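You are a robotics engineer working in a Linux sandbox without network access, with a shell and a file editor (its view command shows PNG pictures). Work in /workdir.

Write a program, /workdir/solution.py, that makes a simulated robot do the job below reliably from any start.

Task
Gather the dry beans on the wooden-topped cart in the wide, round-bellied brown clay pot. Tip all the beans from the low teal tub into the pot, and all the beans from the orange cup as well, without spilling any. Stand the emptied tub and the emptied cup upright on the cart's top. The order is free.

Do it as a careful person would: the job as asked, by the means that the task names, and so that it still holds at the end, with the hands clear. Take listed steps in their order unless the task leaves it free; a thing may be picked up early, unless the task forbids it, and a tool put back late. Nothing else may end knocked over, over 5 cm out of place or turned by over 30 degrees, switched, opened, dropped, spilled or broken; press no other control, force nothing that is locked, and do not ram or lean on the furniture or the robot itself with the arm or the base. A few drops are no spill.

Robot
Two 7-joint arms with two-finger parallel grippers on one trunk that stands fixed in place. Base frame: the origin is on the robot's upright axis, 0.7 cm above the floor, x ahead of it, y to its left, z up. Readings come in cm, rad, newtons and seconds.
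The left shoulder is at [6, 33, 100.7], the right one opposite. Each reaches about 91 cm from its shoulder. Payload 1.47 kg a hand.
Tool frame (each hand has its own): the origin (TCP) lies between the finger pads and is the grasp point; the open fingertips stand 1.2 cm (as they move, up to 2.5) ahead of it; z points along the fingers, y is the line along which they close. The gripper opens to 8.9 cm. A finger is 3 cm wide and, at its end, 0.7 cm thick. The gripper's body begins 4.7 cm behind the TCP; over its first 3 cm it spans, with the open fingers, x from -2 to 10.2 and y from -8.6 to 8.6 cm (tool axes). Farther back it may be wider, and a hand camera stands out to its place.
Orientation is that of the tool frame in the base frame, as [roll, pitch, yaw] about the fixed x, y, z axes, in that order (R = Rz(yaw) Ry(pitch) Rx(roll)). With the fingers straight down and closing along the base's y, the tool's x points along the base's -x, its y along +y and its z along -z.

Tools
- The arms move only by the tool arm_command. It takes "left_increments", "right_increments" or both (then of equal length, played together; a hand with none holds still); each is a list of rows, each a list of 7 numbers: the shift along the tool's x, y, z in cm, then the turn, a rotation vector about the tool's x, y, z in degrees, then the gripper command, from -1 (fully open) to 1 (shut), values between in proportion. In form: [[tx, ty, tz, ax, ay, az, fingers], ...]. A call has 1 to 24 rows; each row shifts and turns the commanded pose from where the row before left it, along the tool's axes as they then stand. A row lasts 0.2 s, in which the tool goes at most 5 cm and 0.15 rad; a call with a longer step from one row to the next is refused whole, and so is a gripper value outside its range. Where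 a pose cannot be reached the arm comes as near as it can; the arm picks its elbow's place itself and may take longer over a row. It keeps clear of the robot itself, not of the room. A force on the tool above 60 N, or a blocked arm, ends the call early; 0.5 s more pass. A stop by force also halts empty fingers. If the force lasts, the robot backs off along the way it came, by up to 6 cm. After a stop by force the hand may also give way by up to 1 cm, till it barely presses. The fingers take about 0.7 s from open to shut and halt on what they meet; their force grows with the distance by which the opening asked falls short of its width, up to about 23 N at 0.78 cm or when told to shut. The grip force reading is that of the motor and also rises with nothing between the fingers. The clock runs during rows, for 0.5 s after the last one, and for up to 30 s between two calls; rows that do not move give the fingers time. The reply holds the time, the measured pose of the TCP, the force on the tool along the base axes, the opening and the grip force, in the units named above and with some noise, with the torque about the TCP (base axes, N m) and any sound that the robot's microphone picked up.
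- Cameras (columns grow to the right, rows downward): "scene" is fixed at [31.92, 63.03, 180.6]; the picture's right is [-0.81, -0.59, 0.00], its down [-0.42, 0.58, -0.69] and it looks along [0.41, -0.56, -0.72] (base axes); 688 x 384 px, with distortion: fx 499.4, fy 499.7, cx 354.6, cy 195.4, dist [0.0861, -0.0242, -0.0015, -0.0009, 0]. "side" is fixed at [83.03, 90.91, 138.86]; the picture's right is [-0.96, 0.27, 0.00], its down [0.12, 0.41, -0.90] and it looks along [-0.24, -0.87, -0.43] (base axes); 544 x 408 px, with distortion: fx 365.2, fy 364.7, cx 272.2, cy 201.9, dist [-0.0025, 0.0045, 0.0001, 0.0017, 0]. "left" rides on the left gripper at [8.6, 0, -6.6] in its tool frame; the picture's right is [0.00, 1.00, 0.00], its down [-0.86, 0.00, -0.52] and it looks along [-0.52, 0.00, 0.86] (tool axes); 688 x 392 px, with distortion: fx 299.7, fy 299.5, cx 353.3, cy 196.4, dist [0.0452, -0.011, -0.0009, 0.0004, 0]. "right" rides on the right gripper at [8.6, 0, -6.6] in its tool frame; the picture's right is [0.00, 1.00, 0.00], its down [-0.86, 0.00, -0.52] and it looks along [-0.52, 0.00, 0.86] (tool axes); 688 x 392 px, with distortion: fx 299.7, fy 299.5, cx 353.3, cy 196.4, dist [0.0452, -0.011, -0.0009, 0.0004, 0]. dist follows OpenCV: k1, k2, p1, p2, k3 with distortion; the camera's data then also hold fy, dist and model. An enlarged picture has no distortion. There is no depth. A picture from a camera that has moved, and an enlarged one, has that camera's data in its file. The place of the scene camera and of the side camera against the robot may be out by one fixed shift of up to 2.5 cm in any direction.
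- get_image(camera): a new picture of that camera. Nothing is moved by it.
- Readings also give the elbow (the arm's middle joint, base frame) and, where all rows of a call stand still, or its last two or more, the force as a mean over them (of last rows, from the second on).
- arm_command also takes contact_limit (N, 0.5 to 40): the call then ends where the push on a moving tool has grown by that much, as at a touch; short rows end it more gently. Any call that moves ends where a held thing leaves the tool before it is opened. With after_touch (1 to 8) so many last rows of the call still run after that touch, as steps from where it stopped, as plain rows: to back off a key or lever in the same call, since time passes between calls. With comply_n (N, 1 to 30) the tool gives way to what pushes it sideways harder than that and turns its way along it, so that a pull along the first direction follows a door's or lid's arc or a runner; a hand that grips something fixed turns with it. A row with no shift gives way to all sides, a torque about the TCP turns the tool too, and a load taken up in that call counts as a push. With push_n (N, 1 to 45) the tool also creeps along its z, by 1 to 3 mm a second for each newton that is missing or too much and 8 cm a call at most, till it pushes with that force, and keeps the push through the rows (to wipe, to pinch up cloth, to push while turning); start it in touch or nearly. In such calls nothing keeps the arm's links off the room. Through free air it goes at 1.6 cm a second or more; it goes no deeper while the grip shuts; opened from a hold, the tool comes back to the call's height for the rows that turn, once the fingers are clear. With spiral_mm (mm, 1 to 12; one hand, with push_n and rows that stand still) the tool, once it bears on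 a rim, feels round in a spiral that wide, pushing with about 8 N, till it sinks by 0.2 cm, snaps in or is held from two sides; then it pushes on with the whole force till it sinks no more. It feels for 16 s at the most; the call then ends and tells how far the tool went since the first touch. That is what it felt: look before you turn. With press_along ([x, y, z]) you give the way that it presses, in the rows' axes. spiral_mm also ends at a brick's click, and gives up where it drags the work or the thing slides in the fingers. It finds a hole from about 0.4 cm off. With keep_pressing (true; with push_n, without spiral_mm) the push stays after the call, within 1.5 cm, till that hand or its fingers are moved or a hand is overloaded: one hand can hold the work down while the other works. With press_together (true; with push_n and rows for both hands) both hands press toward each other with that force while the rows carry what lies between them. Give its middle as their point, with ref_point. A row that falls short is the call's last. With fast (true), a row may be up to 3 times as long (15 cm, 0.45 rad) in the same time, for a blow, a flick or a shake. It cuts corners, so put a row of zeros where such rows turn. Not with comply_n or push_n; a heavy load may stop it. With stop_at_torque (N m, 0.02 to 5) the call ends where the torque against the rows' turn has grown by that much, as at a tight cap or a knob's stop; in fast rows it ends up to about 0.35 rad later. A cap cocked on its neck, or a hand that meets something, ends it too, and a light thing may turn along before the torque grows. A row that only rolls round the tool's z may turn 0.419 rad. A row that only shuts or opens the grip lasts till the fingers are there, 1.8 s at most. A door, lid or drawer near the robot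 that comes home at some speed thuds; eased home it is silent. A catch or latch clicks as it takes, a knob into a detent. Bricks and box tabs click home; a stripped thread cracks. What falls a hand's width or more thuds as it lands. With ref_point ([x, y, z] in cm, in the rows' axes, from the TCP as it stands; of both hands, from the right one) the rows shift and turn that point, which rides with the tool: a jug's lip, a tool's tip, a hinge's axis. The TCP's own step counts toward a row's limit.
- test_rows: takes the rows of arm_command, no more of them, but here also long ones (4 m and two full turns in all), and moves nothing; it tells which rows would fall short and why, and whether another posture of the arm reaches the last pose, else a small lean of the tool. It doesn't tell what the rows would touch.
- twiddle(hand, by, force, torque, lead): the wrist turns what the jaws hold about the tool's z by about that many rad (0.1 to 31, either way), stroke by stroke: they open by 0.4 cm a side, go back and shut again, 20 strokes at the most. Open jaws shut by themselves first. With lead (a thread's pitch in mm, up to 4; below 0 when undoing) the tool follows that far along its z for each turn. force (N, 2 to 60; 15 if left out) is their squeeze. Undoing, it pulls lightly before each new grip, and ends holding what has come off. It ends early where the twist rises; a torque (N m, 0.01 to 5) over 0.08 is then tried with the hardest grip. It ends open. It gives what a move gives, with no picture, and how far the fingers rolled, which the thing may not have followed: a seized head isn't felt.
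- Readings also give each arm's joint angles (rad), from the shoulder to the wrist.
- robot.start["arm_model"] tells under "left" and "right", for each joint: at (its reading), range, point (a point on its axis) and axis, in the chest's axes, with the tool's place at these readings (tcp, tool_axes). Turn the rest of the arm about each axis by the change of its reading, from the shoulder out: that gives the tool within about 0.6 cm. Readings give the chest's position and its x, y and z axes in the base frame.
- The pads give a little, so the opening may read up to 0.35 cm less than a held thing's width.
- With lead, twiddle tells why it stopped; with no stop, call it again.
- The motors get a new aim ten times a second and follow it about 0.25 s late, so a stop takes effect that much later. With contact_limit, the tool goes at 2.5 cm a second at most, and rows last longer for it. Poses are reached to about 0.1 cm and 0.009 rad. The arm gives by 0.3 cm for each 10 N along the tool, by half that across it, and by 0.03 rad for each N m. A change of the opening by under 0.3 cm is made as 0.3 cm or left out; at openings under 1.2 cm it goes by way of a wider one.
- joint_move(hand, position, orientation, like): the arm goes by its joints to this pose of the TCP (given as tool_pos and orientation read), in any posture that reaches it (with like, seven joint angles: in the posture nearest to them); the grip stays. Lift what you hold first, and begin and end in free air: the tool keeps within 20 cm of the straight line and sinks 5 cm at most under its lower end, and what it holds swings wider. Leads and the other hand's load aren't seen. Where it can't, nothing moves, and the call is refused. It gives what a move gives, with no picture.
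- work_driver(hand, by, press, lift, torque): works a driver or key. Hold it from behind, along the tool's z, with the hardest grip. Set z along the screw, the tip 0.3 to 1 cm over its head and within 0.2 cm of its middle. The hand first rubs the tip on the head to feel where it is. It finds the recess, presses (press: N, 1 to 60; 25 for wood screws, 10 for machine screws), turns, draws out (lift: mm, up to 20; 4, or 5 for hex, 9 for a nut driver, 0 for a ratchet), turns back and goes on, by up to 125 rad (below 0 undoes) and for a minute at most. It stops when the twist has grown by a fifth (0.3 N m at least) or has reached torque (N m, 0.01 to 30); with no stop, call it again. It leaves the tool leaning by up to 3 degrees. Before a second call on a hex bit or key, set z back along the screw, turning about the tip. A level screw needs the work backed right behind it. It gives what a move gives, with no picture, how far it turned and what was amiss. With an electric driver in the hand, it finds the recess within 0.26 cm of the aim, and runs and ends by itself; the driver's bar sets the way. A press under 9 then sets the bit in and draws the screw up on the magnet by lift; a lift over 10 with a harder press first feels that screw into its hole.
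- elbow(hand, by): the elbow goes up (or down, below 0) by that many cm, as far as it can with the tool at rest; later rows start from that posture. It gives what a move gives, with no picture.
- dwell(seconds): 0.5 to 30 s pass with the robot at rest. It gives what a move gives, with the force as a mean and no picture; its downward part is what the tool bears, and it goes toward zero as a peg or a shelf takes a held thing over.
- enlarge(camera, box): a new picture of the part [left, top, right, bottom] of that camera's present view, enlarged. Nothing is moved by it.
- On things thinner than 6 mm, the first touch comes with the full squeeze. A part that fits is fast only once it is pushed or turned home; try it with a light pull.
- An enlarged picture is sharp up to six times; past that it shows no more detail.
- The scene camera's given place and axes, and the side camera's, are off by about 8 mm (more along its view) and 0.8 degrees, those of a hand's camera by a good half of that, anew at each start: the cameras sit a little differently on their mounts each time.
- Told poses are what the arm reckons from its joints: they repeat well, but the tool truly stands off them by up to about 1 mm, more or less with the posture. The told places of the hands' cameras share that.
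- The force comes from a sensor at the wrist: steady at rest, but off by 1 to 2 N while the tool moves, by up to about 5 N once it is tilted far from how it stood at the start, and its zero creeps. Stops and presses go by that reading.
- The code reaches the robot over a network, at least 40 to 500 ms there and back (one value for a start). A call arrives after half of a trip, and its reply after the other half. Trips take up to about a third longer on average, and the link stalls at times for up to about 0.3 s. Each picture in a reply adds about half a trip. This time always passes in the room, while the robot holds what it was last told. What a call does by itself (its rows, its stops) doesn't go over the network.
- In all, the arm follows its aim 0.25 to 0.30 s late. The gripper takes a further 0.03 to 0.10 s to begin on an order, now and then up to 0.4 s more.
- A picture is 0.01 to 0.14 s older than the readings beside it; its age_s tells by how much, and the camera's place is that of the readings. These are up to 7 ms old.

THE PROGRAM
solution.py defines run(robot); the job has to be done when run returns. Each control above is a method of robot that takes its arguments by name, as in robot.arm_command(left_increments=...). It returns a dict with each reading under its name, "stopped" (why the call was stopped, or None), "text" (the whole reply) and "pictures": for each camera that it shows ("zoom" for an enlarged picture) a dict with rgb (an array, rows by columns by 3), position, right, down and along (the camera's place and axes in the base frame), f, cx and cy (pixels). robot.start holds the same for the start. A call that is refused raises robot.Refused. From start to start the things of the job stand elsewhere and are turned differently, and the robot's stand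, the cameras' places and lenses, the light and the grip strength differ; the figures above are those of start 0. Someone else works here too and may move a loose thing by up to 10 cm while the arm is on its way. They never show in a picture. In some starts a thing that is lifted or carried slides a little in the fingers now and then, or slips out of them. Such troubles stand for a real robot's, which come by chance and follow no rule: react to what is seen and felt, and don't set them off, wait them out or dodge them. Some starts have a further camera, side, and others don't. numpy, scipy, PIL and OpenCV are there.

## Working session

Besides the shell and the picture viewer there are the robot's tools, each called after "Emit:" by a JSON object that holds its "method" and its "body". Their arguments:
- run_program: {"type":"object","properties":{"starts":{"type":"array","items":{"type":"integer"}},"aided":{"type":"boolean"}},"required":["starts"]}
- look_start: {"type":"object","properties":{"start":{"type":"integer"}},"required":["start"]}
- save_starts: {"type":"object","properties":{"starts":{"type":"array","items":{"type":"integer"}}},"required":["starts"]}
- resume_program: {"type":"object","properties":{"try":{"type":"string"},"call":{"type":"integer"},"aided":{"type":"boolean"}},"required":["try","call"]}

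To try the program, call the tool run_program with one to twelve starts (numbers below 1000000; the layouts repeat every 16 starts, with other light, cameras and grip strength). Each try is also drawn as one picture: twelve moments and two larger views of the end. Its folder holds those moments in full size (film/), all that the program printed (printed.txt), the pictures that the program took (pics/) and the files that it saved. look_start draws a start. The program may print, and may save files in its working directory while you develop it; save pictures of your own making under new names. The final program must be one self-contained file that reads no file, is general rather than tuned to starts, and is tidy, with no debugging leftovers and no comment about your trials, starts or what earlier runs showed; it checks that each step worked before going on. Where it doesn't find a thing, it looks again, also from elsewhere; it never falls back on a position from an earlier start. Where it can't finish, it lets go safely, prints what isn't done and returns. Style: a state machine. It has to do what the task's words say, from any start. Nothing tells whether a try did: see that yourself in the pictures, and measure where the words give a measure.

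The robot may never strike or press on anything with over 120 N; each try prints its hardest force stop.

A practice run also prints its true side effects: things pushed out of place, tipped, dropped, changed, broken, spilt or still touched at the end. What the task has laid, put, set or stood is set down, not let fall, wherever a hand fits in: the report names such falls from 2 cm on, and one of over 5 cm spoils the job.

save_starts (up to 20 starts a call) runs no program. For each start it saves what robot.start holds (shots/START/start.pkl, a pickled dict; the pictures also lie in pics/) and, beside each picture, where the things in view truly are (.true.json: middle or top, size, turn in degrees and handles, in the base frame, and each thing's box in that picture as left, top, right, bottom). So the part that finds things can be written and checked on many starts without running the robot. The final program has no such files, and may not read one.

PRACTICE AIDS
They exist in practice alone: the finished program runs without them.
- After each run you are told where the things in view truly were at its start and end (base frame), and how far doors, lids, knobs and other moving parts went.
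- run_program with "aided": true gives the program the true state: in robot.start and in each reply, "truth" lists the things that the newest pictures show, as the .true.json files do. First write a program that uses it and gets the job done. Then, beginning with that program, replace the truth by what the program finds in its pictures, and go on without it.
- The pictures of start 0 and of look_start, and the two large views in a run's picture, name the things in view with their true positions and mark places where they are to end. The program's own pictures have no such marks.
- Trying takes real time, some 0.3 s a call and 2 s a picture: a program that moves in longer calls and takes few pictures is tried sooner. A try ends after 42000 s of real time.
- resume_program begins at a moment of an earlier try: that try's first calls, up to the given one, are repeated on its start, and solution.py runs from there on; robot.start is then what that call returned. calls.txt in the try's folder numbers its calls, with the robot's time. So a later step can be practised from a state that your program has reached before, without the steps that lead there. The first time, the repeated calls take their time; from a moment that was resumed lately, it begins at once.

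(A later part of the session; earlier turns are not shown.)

View /workdir/pics/m_scene0.png

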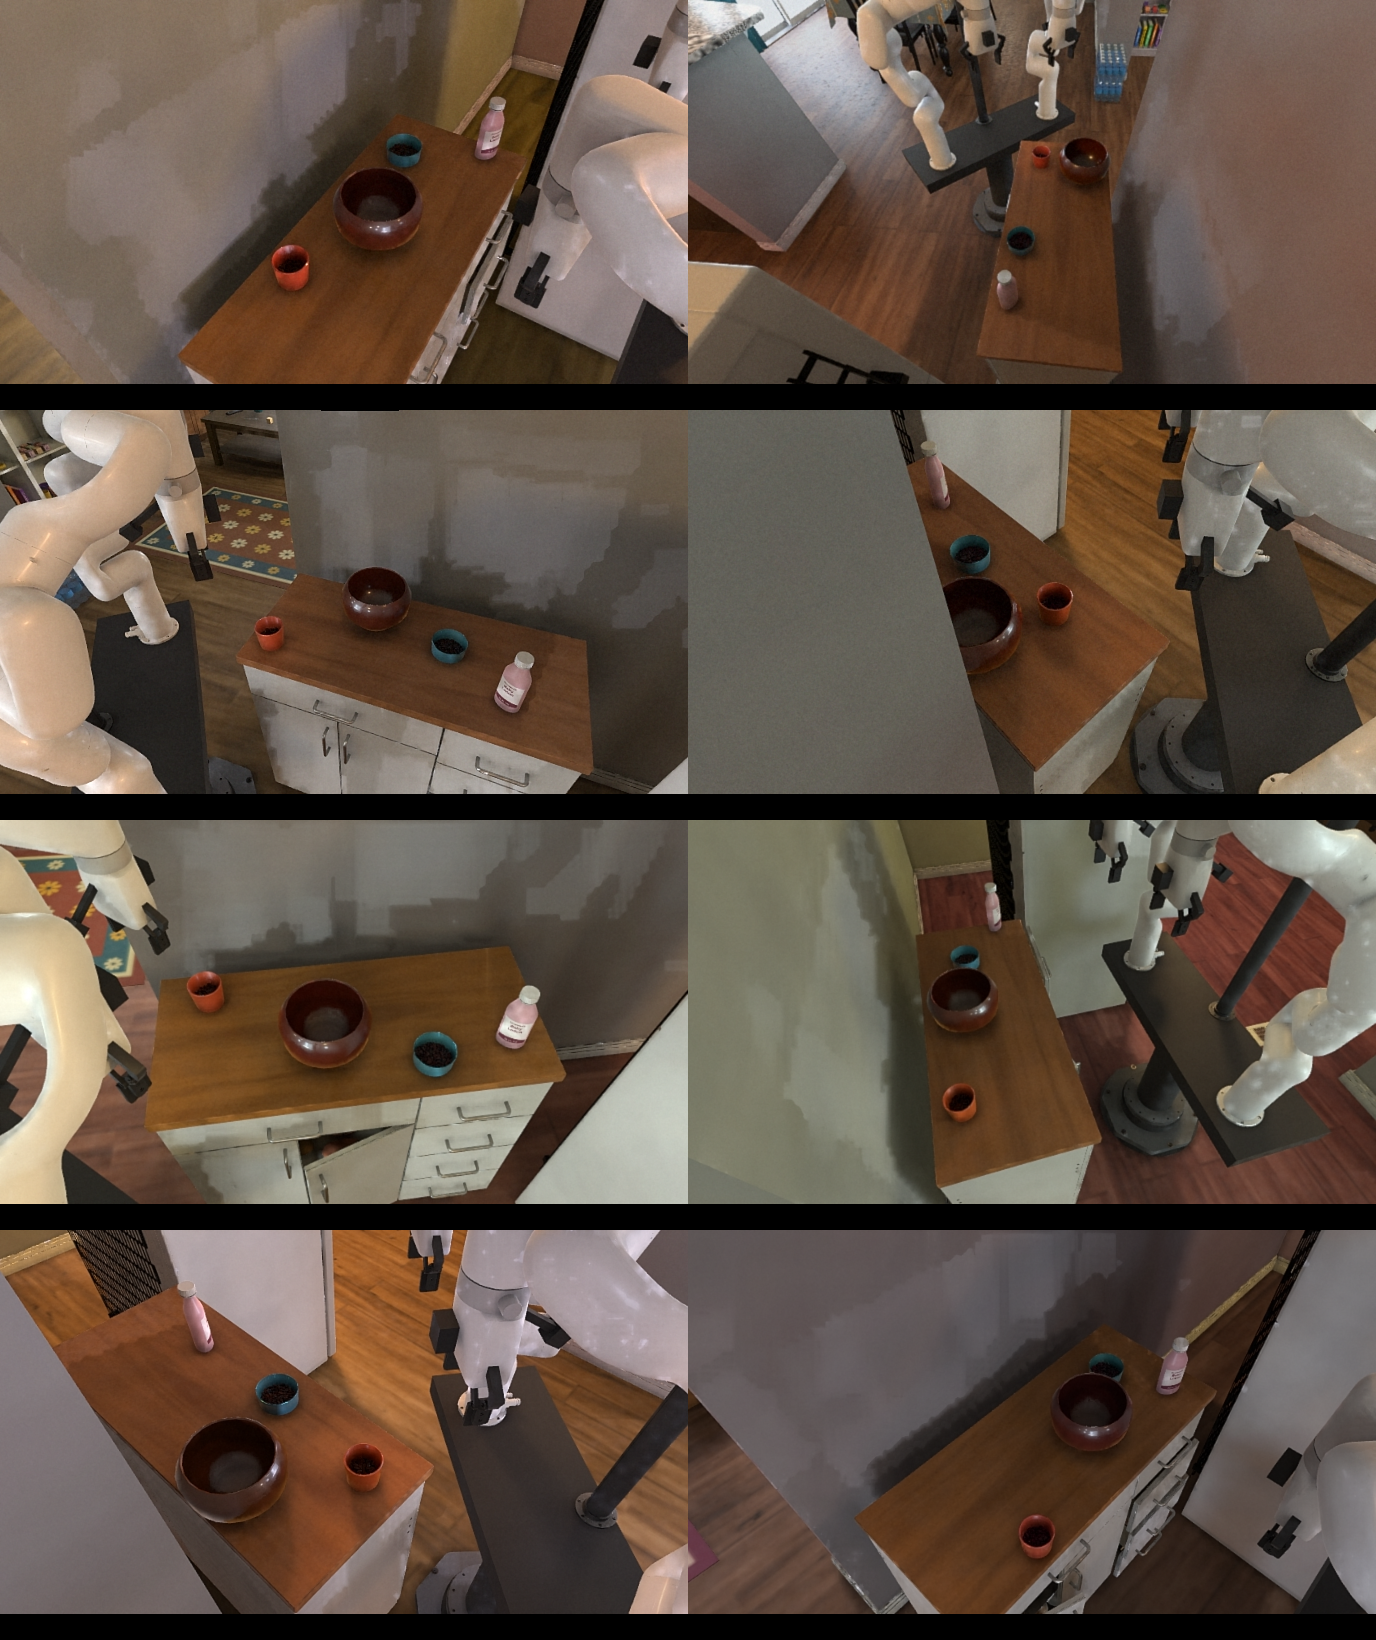

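View /workdir/pics/m_scene1.png

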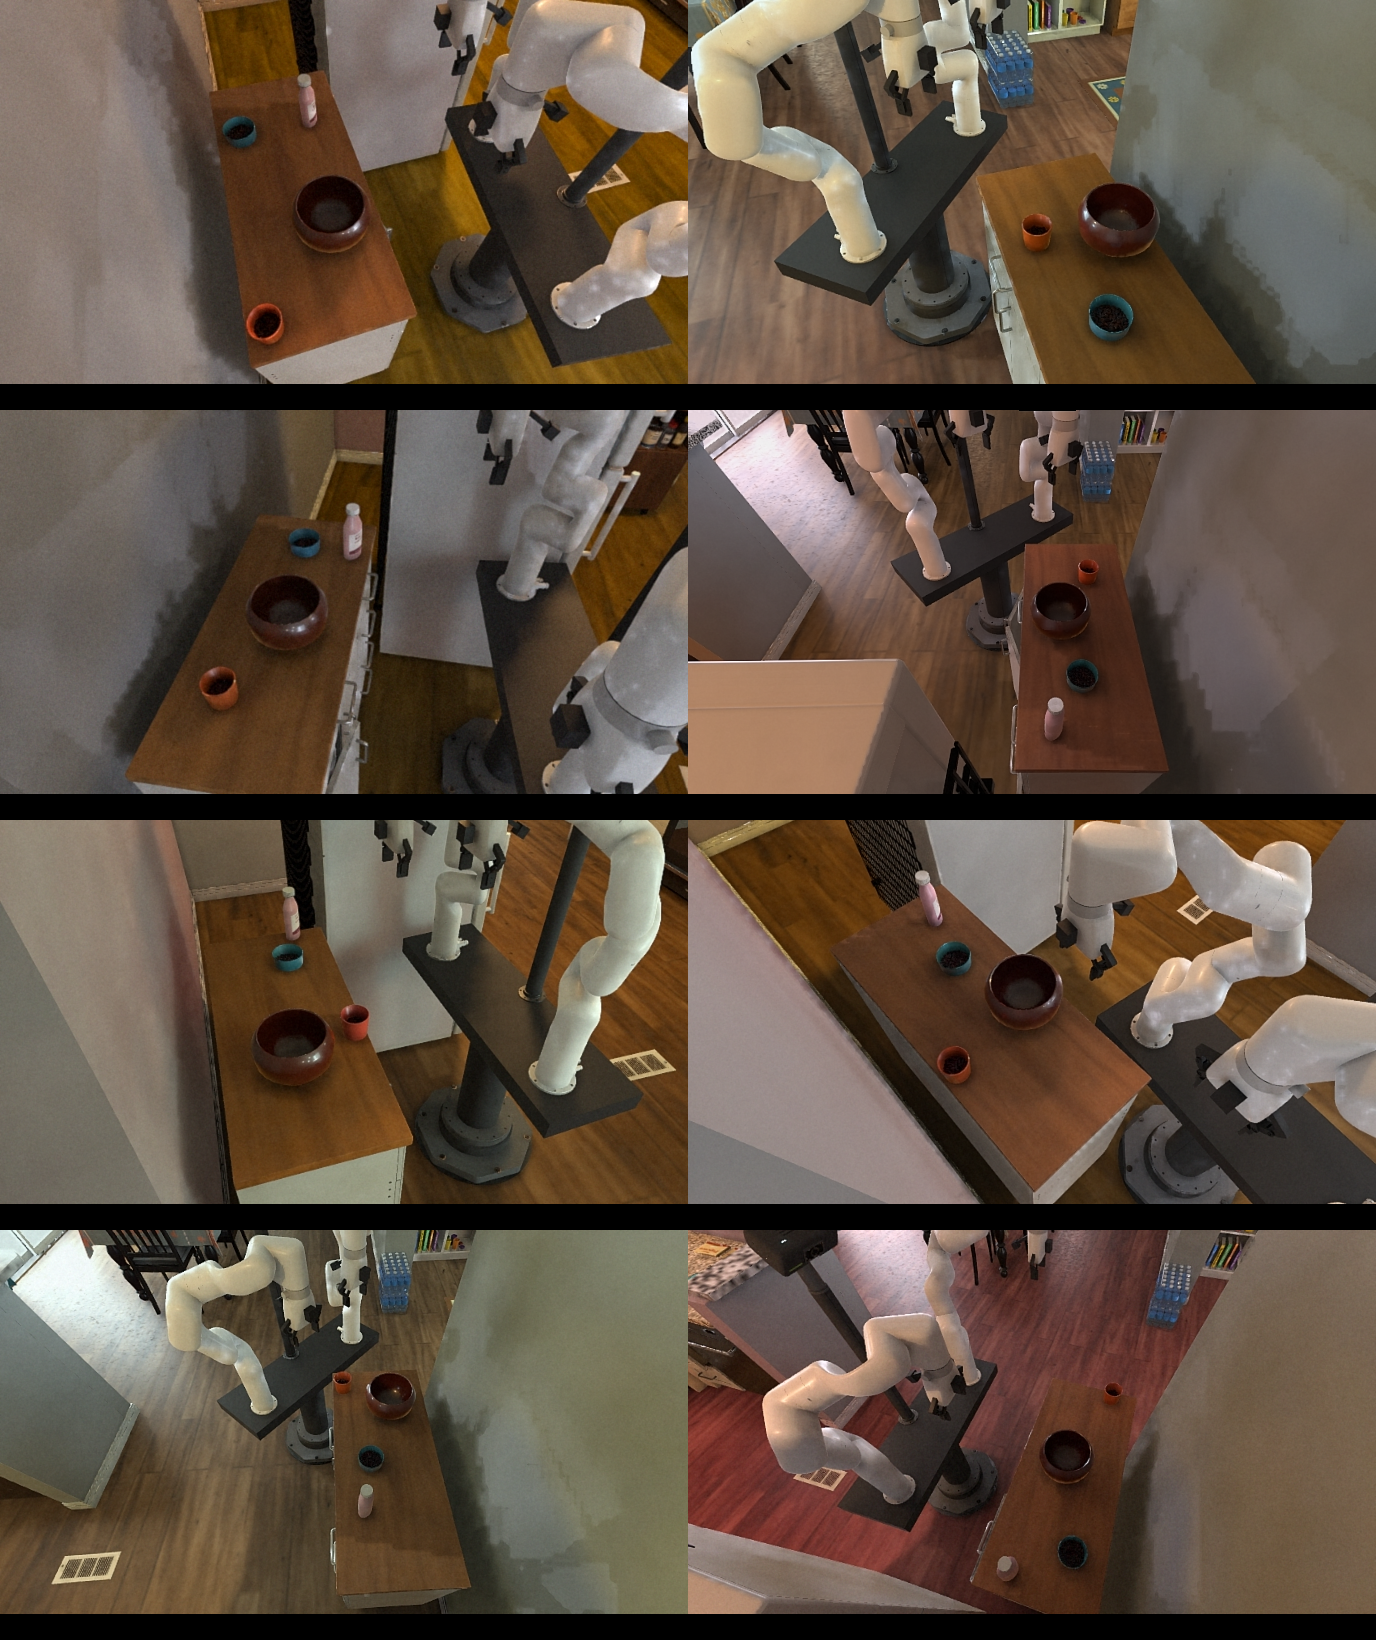

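View /workdir/pics/m_right0.png

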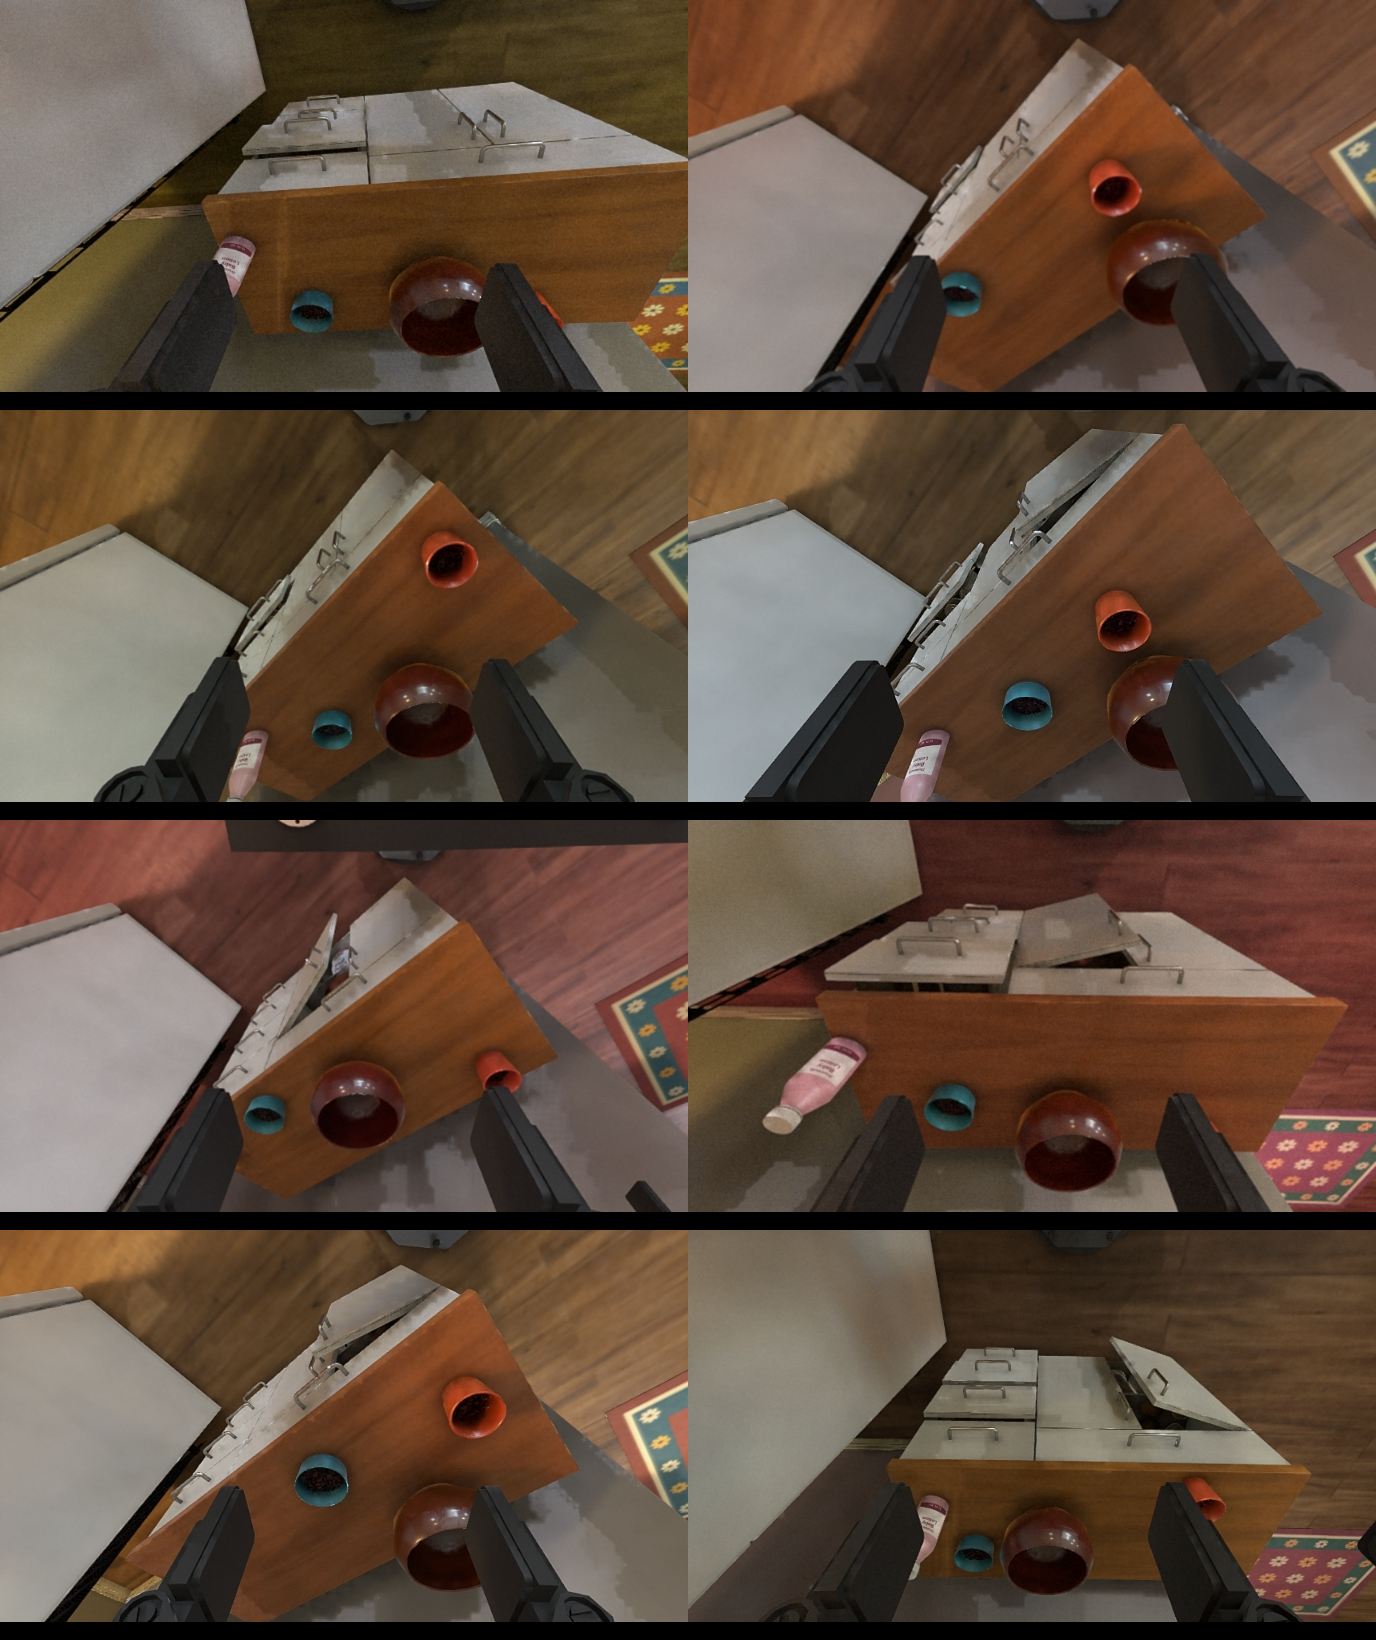

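View /workdir/pics/m_side1.png

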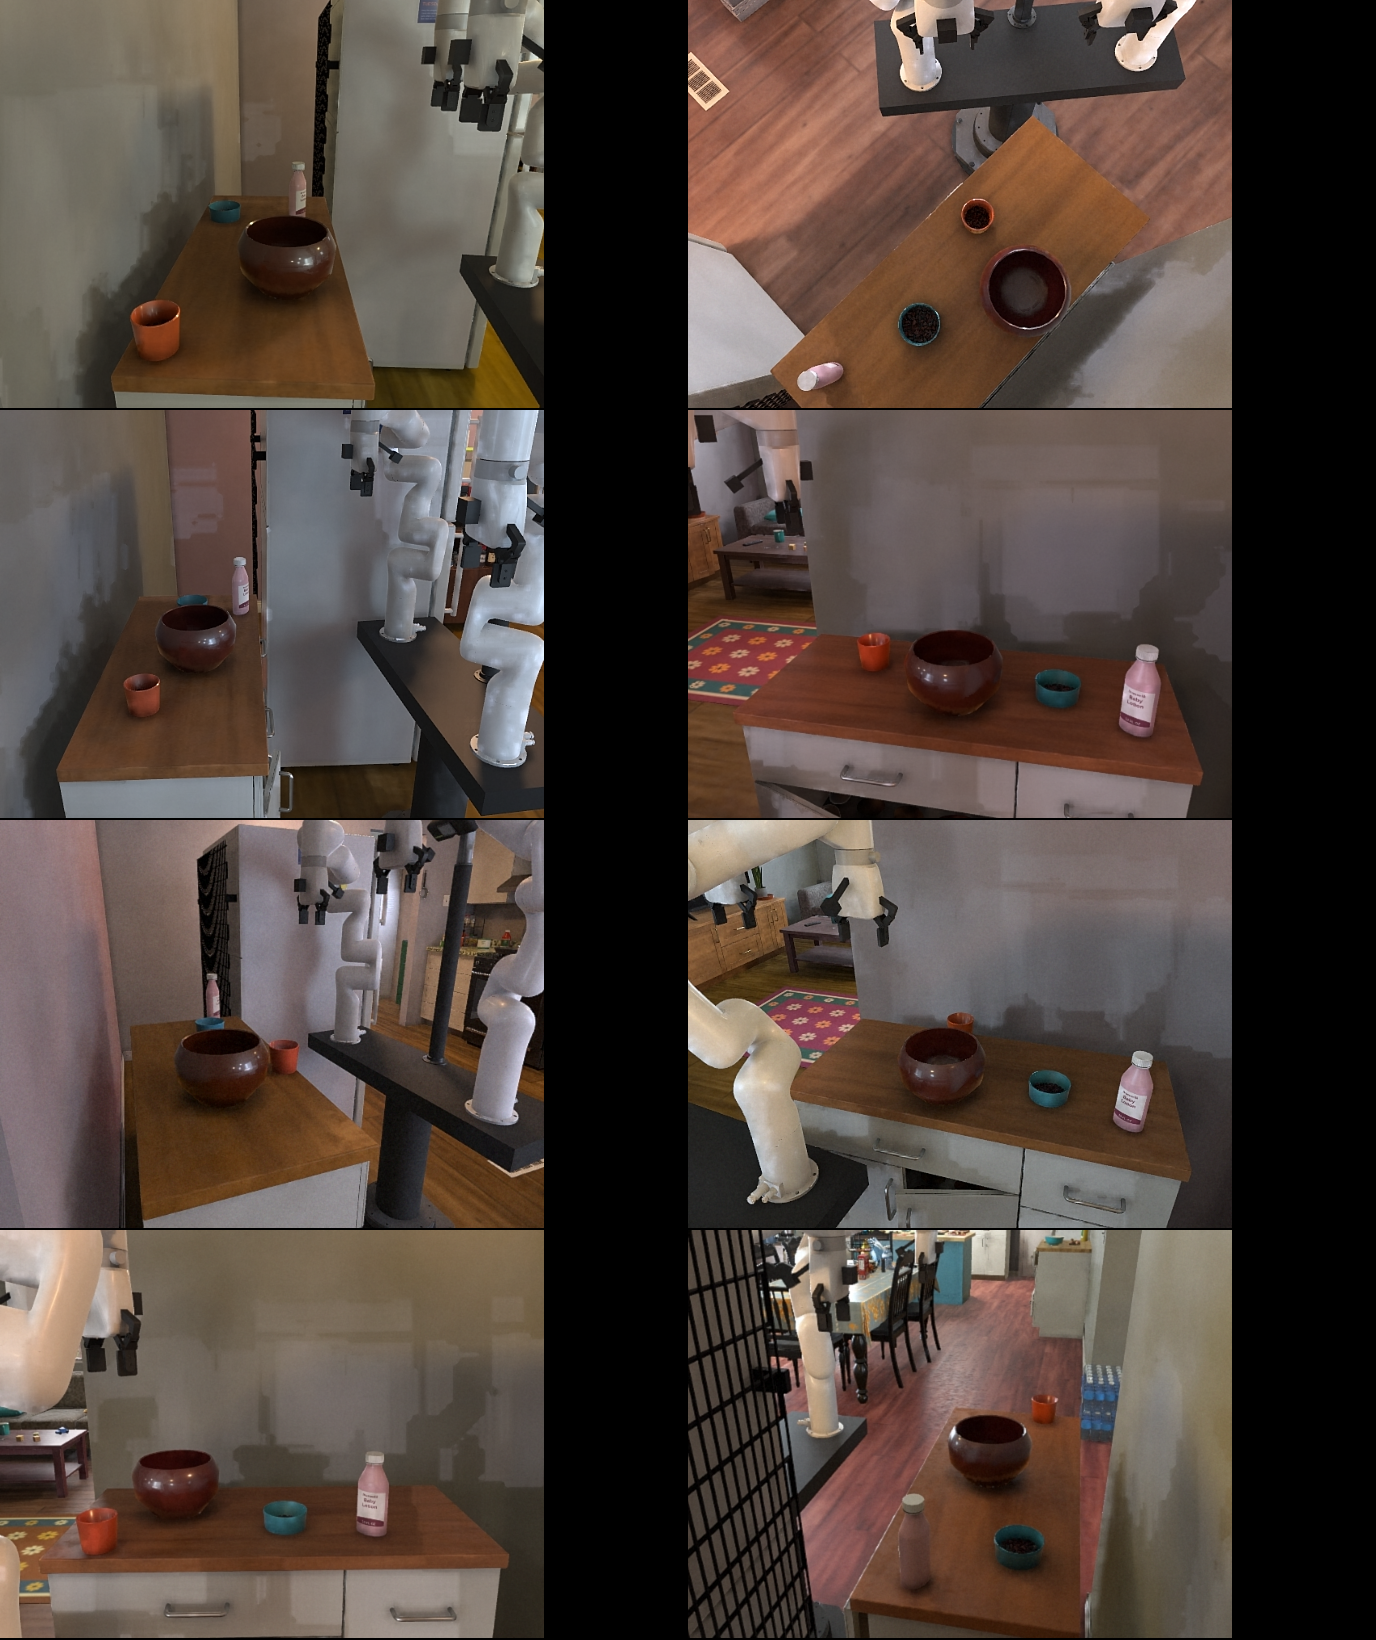

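```bash
mkdir -p /workdir/dev && cd /workdir/dev && cat > common.py <<'EOF'
import pickle, json, glob, numpy as np, cv2
from PIL import Image
def load(i):
    s=pickle.load(open(f'/workdir/shots/{i}/start.pkl','rb'))
    T={}
    for f in glob.glob(f'/workdir/shots/{i}/pics/*.true.json'):
        for t in json.load(open(f))['things']: T[t['name']]=t
    return s,T
def proj(p,X):
    X=np.asarray(X,float); R=np.array([p['right'],p['down'],p['along']],float)
    c=(X-np.array(p['position']))@R.T
    z=np.maximum(c[...,2],1e-3); x=c[...,0]/z; y=c[...,1]/z
    k1,k2,p1,p2,k3=p.get('dist',np.zeros(5)); r2=x*x+y*y
    g=1+k1*r2+k2*r2*r2+k3*r2**3
    u=x*g+2*p1*x*y+p2*(r2+2*x*x); v=y*g+p1*(r2+2*y*y)+2*p2*x*y
    out=np.stack([u*p['f']+p['cx'],v*p.get('fy',p['f'])+p['cy']],-1)
    out[(c[...,2]<1)|(r2>2.2)]=-1000
    return out
def ray(p,uv):
    uv=np.asarray(uv,float).reshape(-1,1,2)
    K=np.array([[p['f'],0,p['cx']],[0,p.get('fy',p['f']),p['cy']],[0,0,1]])
    n=cv2.undistortPoints(uv,K,np.array(p.get('dist',np.zeros(5)),float)).reshape(-1,2)
    R=np.array([p['right'],p['down'],p['along']],float)
    return np.c_[n,np.ones(len(n))]@R
def onz(p,uv,z):
    d=ray(p,uv); o=np.array(p['position']); return o+d*((z-o[2])/d[:,2])[:,None]
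def sample(p,X):
    uv=proj(p,X).astype(np.float32)
    return cv2.remap(np.asarray(p['rgb']),uv[...,0],uv[...,1],cv2.INTER_LINEAR)
EOF
cat > room.py <<'EOF'
from common import *
ims=[]
for i in [1,2,3,4,5,6,7,8,9,10,12,13,14]:
    s,T=load(i); t=T['white cart top']; 
    if i==1: print(t)
    c=np.array([v for k,v in t.items()][1]); a=np.radians(t['yaw'])
    ex=np.array([np.cos(a),np.sin(a),0]); ey=np.array([-np.sin(a),np.cos(a),0])
    print(i,'robot in cart frame',np.round([-c@ex,-c@ey],1),'heading',-t['yaw'], {n:np.round([(np.array(T[n]['centre'])-c)@ex,(np.array(T[n]['centre'])-c)@ey],1).tolist() for n in T if 'centre' in T[n]})
    row=[]
    for z in (c[2],-0.7):
        U,V=np.meshgrid(np.arange(-90,110,.5),np.arange(60,-110,-.5))
        X=c+U[...,None]*ex+V[...,None]*ey; X[...,2]=z
        im=sample(s['pictures']['right'],X).copy()
        im[::40,::4]=255; im[::4,20::40]=255
        im[120,:]=(255,0,0); im[:,180]=(255,0,0)
        row.append(im)
    ims.append(np.hstack(row))
Image.fromarray(np.vstack([np.hstack(ims[k:k+2]) for k in range(0,6,2)])).save('../pics/room0.png')
Image.fromarray(np.vstack([np.hstack(ims[k:k+2]) for k in range(6,12,2)])).save('../pics/room1.png')
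EOF
python3 room.py
```

```text
{'name': 'white cart top', 'top': [75.3, -16.3, 85.3], 'size': [88.0, 38.0], 'yaw': -43.0}
1 robot in cart frame [-66.2 -39.4] heading 43.0 {'bean cup': [-31.6, -9.2], 'clay pot': [-26.9, 9.2], 'small tub': [10.0, -12.4]}
2 robot in cart frame [-68.3 -39.8] heading 40.0 {'bean cup': [-39.2, -11.9], 'clay pot': [-14.0, 8.7], 'small tub': [10.0, 2.7]}
3 robot in cart frame [-65.5 -42.1] heading 43.0 {'bean cup': [-23.7, -5.8], 'clay pot': [-18.0, 12.4], 'small tub': [2.8, -2.3]}
4 robot in cart frame [-65.6 -40. ] heading 50.0 {'bean cup': [-34.0, 11.4], 'clay pot': [-6.5, -4.5], 'small tub': [17.5, -12.2]}
5 robot in cart frame [-10.2 -71. ] heading 92.0 {'bean cup': [-29.9, 12.5], 'clay pot': [1.3, 7.3], 'small tub': [25.8, 4.5]}
6 robot in cart frame [-70.6 -33.9] heading 50.0 {'bean cup': [-37.5, -6.9], 'clay pot': [-20.8, 12.2], 'small tub': [-8.3, -9.6]}
7 robot in cart frame [ -1.8 -83. ] heading 91.0 {'bean cup': [-22.0, -15.2], 'clay pot': [10.8, -2.9], 'small tub': [29.2, 6.4], 'clip magnet': [53.6, -63.6], 'round magnet': [53.7, -70.6]}
8 robot in cart frame [-21.5 -74.9] heading 84.0 {'bean cup': [-39.7, 15.3], 'clay pot': [-17.6, -6.3], 'small tub': [22.9, 13.1]}
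9 robot in cart frame [-67.2 -39.2] heading 50.0 {'bean cup': [-14.8, -10.3], 'clay pot': [-9.0, 9.9], 'small tub': [13.5, -2.3]}
10 robot in cart frame [  4.9 -78.2] heading 96.0 {'bean cup': [-26.0, 7.2], 'clay pot': [-3.7, -3.2], 'small tub': [31.0, 1.1], 'clip magnet': [53.8, -63.3], 'card magnet': [54.5, -56.3]}
12 robot in cart frame [  1.4 -72.1] heading 94.0 {'bean cup': [-9.7, -16.7], 'clay pot': [-18.0, 1.9], 'small tub': [28.0, -5.0]}
13 robot in cart frame [-68.1 -39.5] heading 84.0 {'bean cup': [-11.4, 16.4], 'clay pot': [-8.1, -9.5], 'small tub': [17.2, -3.9]}
14 robot in cart frame [-65.5 -35.4] heading 46.0 {'bean cup': [-36.3, -15.0], 'clay pot': [-23.4, 4.5], 'small tub': [2.5, -5.9]}
```

View /workdir/pics/room0.png

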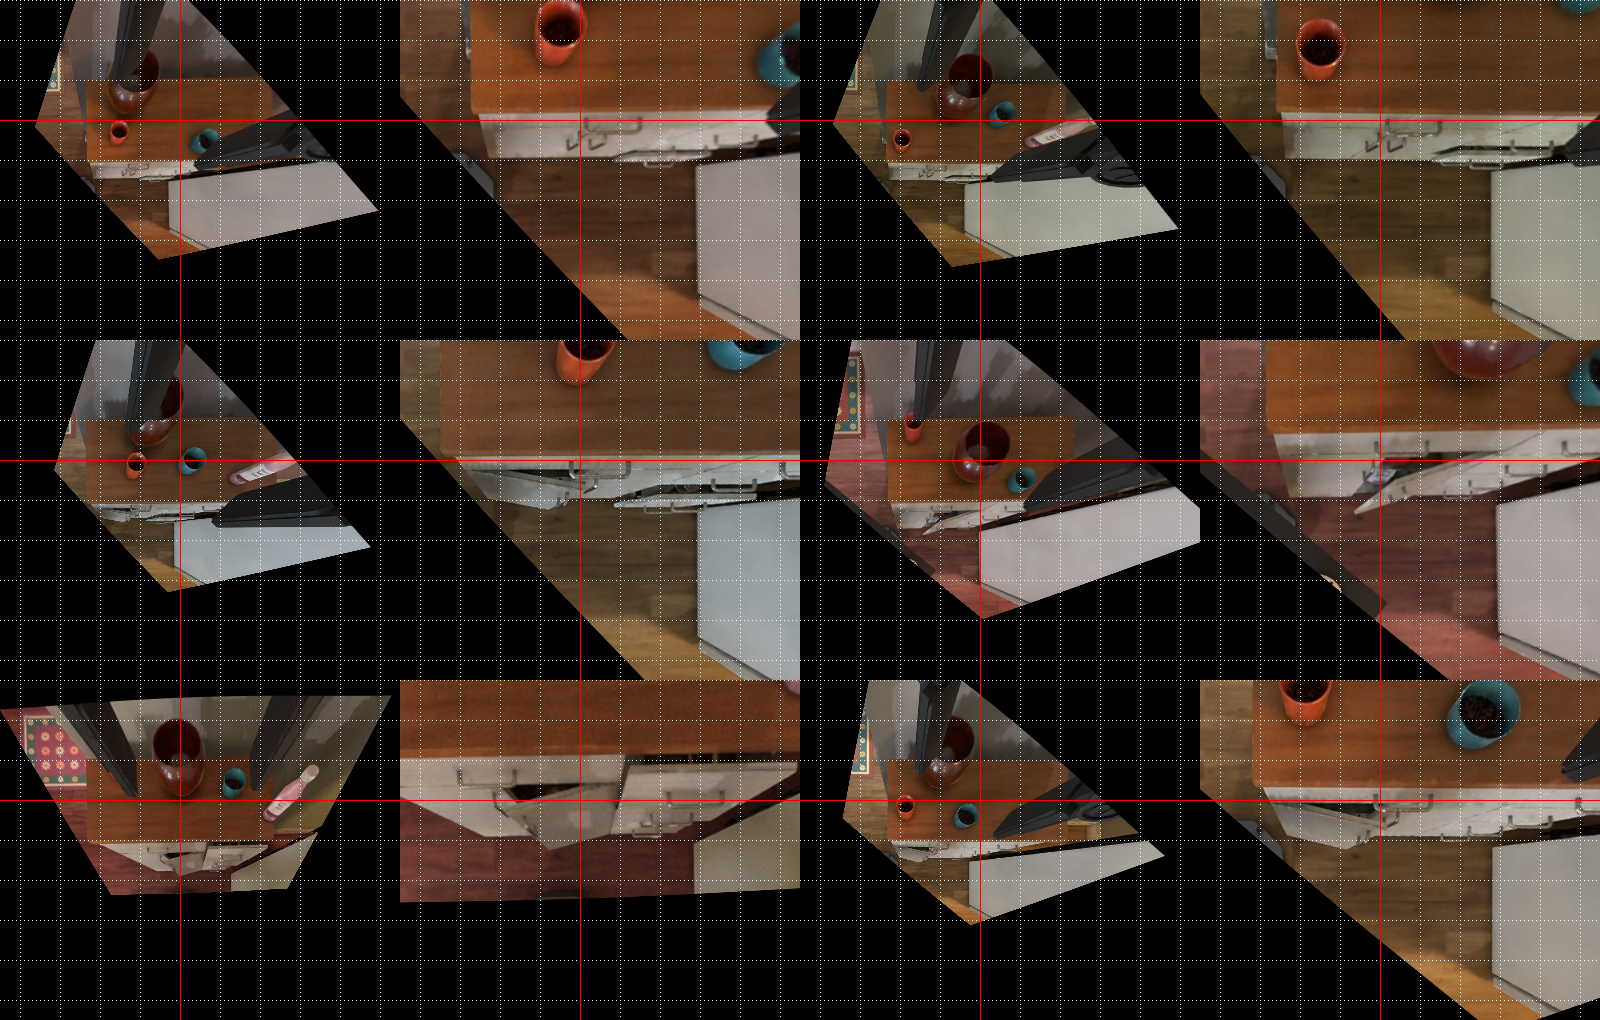

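View /workdir/pics/room1.png

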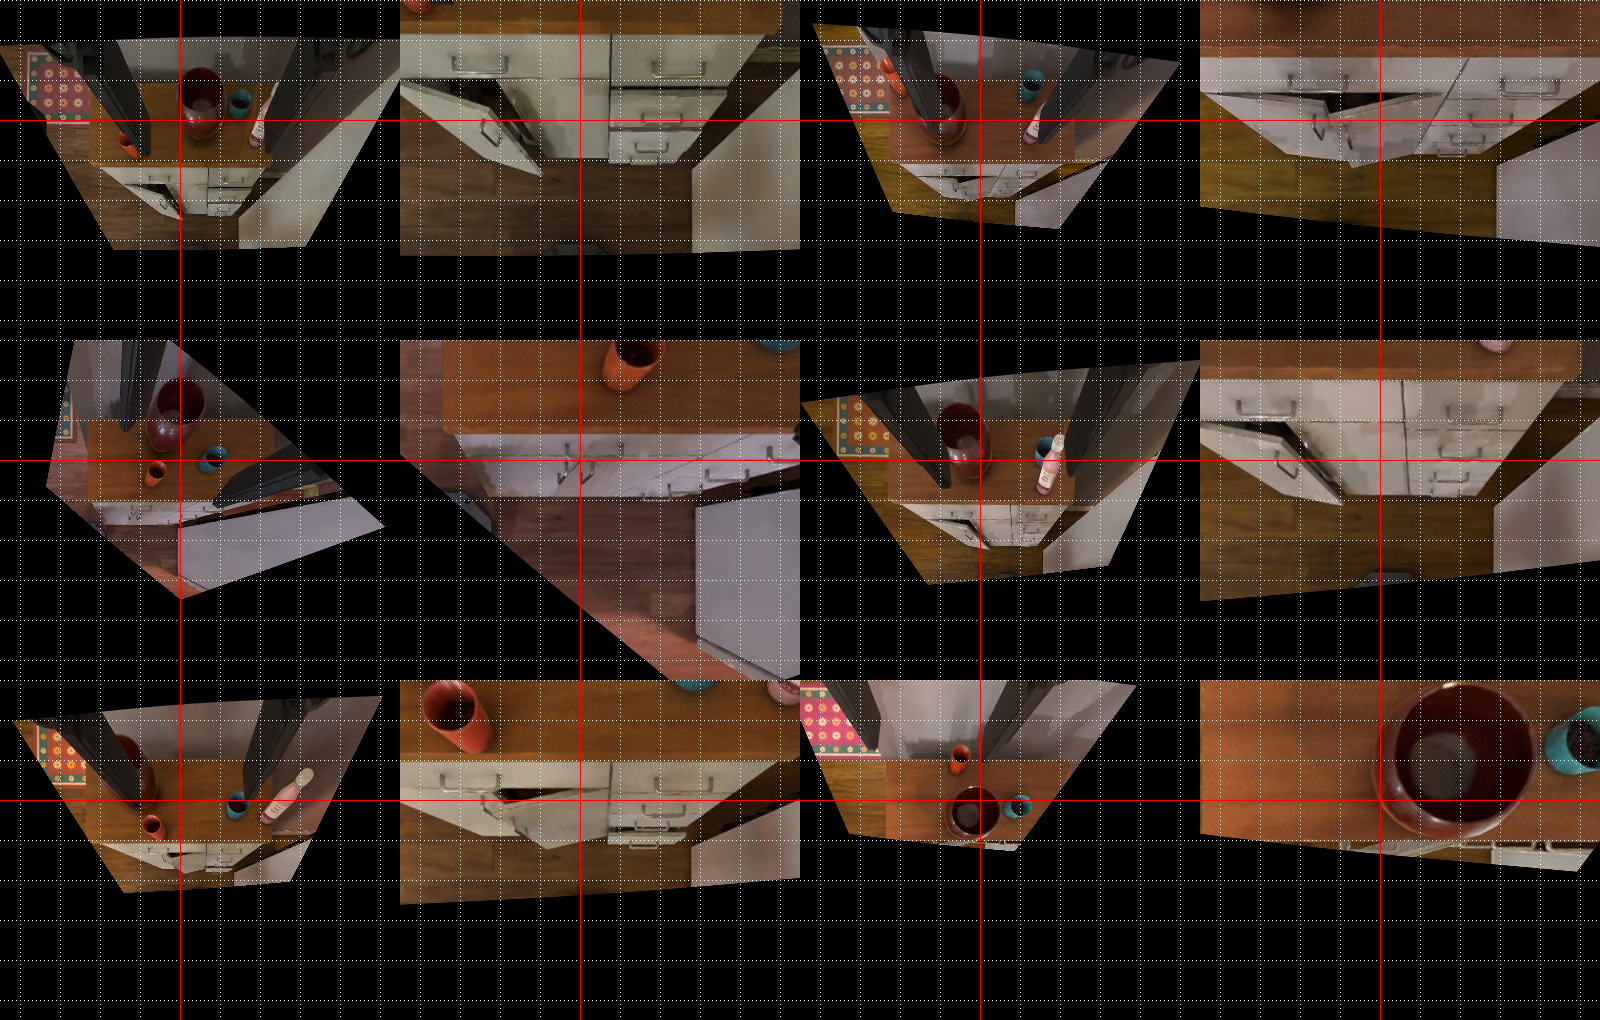

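```bash
cd /workdir/dev && cat > room2.py <<'EOF'
from common import *
ims=[]
for i,cam in [(1,'scene'),(12,'side'),(12,'scene'),(14,'scene'),(5,'scene'),(9,'scene'),(10,'scene'),(8,'scene'),(5,'right'),(8,'left'),(7,'left'),(10,'left')]:
    s,T=load(i); t=T['white cart top']; 
    c=np.array(t['top']); a=np.radians(t['yaw'])
    ex=np.array([np.cos(a),np.sin(a),0]); ey=np.array([-np.sin(a),np.cos(a),0])
    U,V=np.meshgrid(np.arange(-140,160,.75),np.arange(90,-110,-.75))
    X=c+U[...,None]*ex+V[...,None]*ey; X[...,2]=-0.7
    im=sample(s['pictures'][cam],X).copy()
    im=(255*(im/255.)**.6).astype(np.uint8)
    for v in (20,30,40): im[int((90-v)/.75),::4]=255
    for u in (-60,-46,46,54): im[::4,int((u+140)/.75)]=255
    cv2.putText(im,f'{i} {cam}',(5,15),0,.5,(0,255,0))
    ims.append(im)
Image.fromarray(np.vstack([np.hstack(ims[k:k+4]) for k in range(0,12,4)])).save('../pics/room2.png')
EOF
python3 room2.py
```

```text
(no output)
```

View /workdir/pics/room2.png

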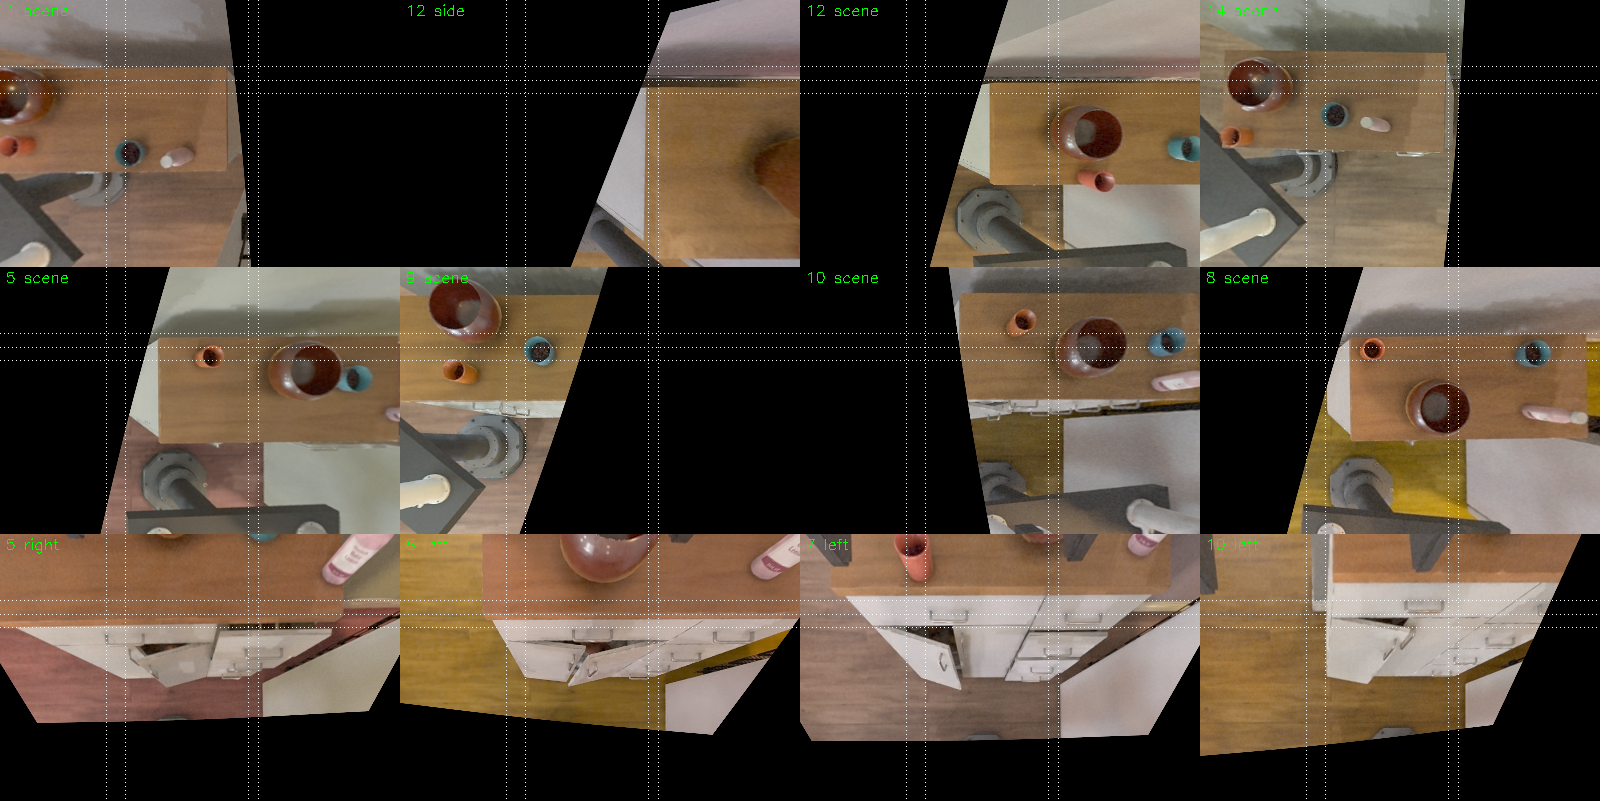

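```bash
cd /workdir && cat > solution.py <<'EOF'
import numpy as np, pickle
from scipy.spatial.transform import Rotation as Rot
LOG=[]
def pose(r,h): return Rot.from_euler('xyz',r[h+'_orientation']).as_matrix(), np.array(r[h+'_tool_pos'])
def tool(az,pitch,roll=0):
    a,p=np.radians(az),np.radians(pitch)
    z=np.array([np.cos(a)*np.cos(p),np.sin(a)*np.cos(p),-np.sin(p)])
    y=np.array([np.sin(a),-np.cos(a),0]); x=np.cross(y,z)
    return np.c_[x,y,z]@Rot.from_euler('z',roll,degrees=True).as_matrix()
def rows_to(R0,p0,R1,p1,g):
    rv=Rot.from_matrix(R0.T@R1).as_rotvec()
    n=int(max(1,np.ceil(np.linalg.norm(p1-p0)/4),np.ceil(np.linalg.norm(rv)/.14)))
    rows=[];R=R0
    for i in range(n):
        rows.append(list(R.T@(p1-p0)/n)+list(np.degrees(rv/n))+[g]); R=R@Rot.from_rotvec(rv/n).as_matrix()
    return [[float(v) for v in r] for r in rows]
def run(robot):
    st={'r':robot.start}
    def note(tag,r):
        LOG.append((tag,r)); print(tag, {k:v for k,v in r.items() if k not in('pictures','text','truth','arm_model')}, list(r.get('pictures',{})))
    def go(h,R,p,g=-1,tag=''):
        rows=rows_to(*pose(st['r'],h),R,np.array(p,float),g)
        for k in range(0,len(rows),24):
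            t=robot.test_rows(**{h+'_increments':rows[k:k+24]}); print('TEST',t)
            st['r']=robot.arm_command(**{h+'_increments':rows[k:k+24]})
            note(tag,st['r'])
        print(st['r']['text'])
    T={t['name']:t for t in robot.start['truth']}
    print(robot.start['truth'])
    tub=np.array(T['small tub']['centre']); cup=np.array(T['bean cup']['centre']); pot=np.array(T['clay pot']['centre'])
    R=tool(0,90,180)
    go('right',R,tub+[-4,0,18],tag='tub')
    note('g',robot.get_image(camera='right'))
    go('right',R,tub+[-4,0,8],g=0.3,tag='tub2')
    note('g',robot.get_image(camera='right'))
    note('g',robot.get_image(camera='side'))
    note('g',robot.get_image(camera='scene'))
    go('right',R,tub+[-10,0,20],g=1,tag='tub3')
    note('g',robot.get_image(camera='right'))
    go('right',R,cup+[-4,-5,20],g=1,tag='cup')
    note('g',robot.get_image(camera='right'))
    go('right',R,cup+[-1,0,12],g=1,tag='cup2')
    note('g',robot.get_image(camera='right'))
    go('right',R,cup+[0,-5,25],g=1,tag='up')
    go('right',R,pot+[-5,0,22],g=1,tag='pot')
    note('g',robot.get_image(camera='right'))
    note('g',robot.enlarge(camera='right',box=[200,100,500,300]))
    pickle.dump(LOG,open('log.pkl','wb'))
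EOF
cd dev; python3 - <<'EOF'
from common import *
s,T=load(6)
Image.fromarray(np.vstack([s['pictures']['side']['rgb']])).resize((1088,816)).save('../pics/s6.png')
EOF
```

```text
(no output)
```

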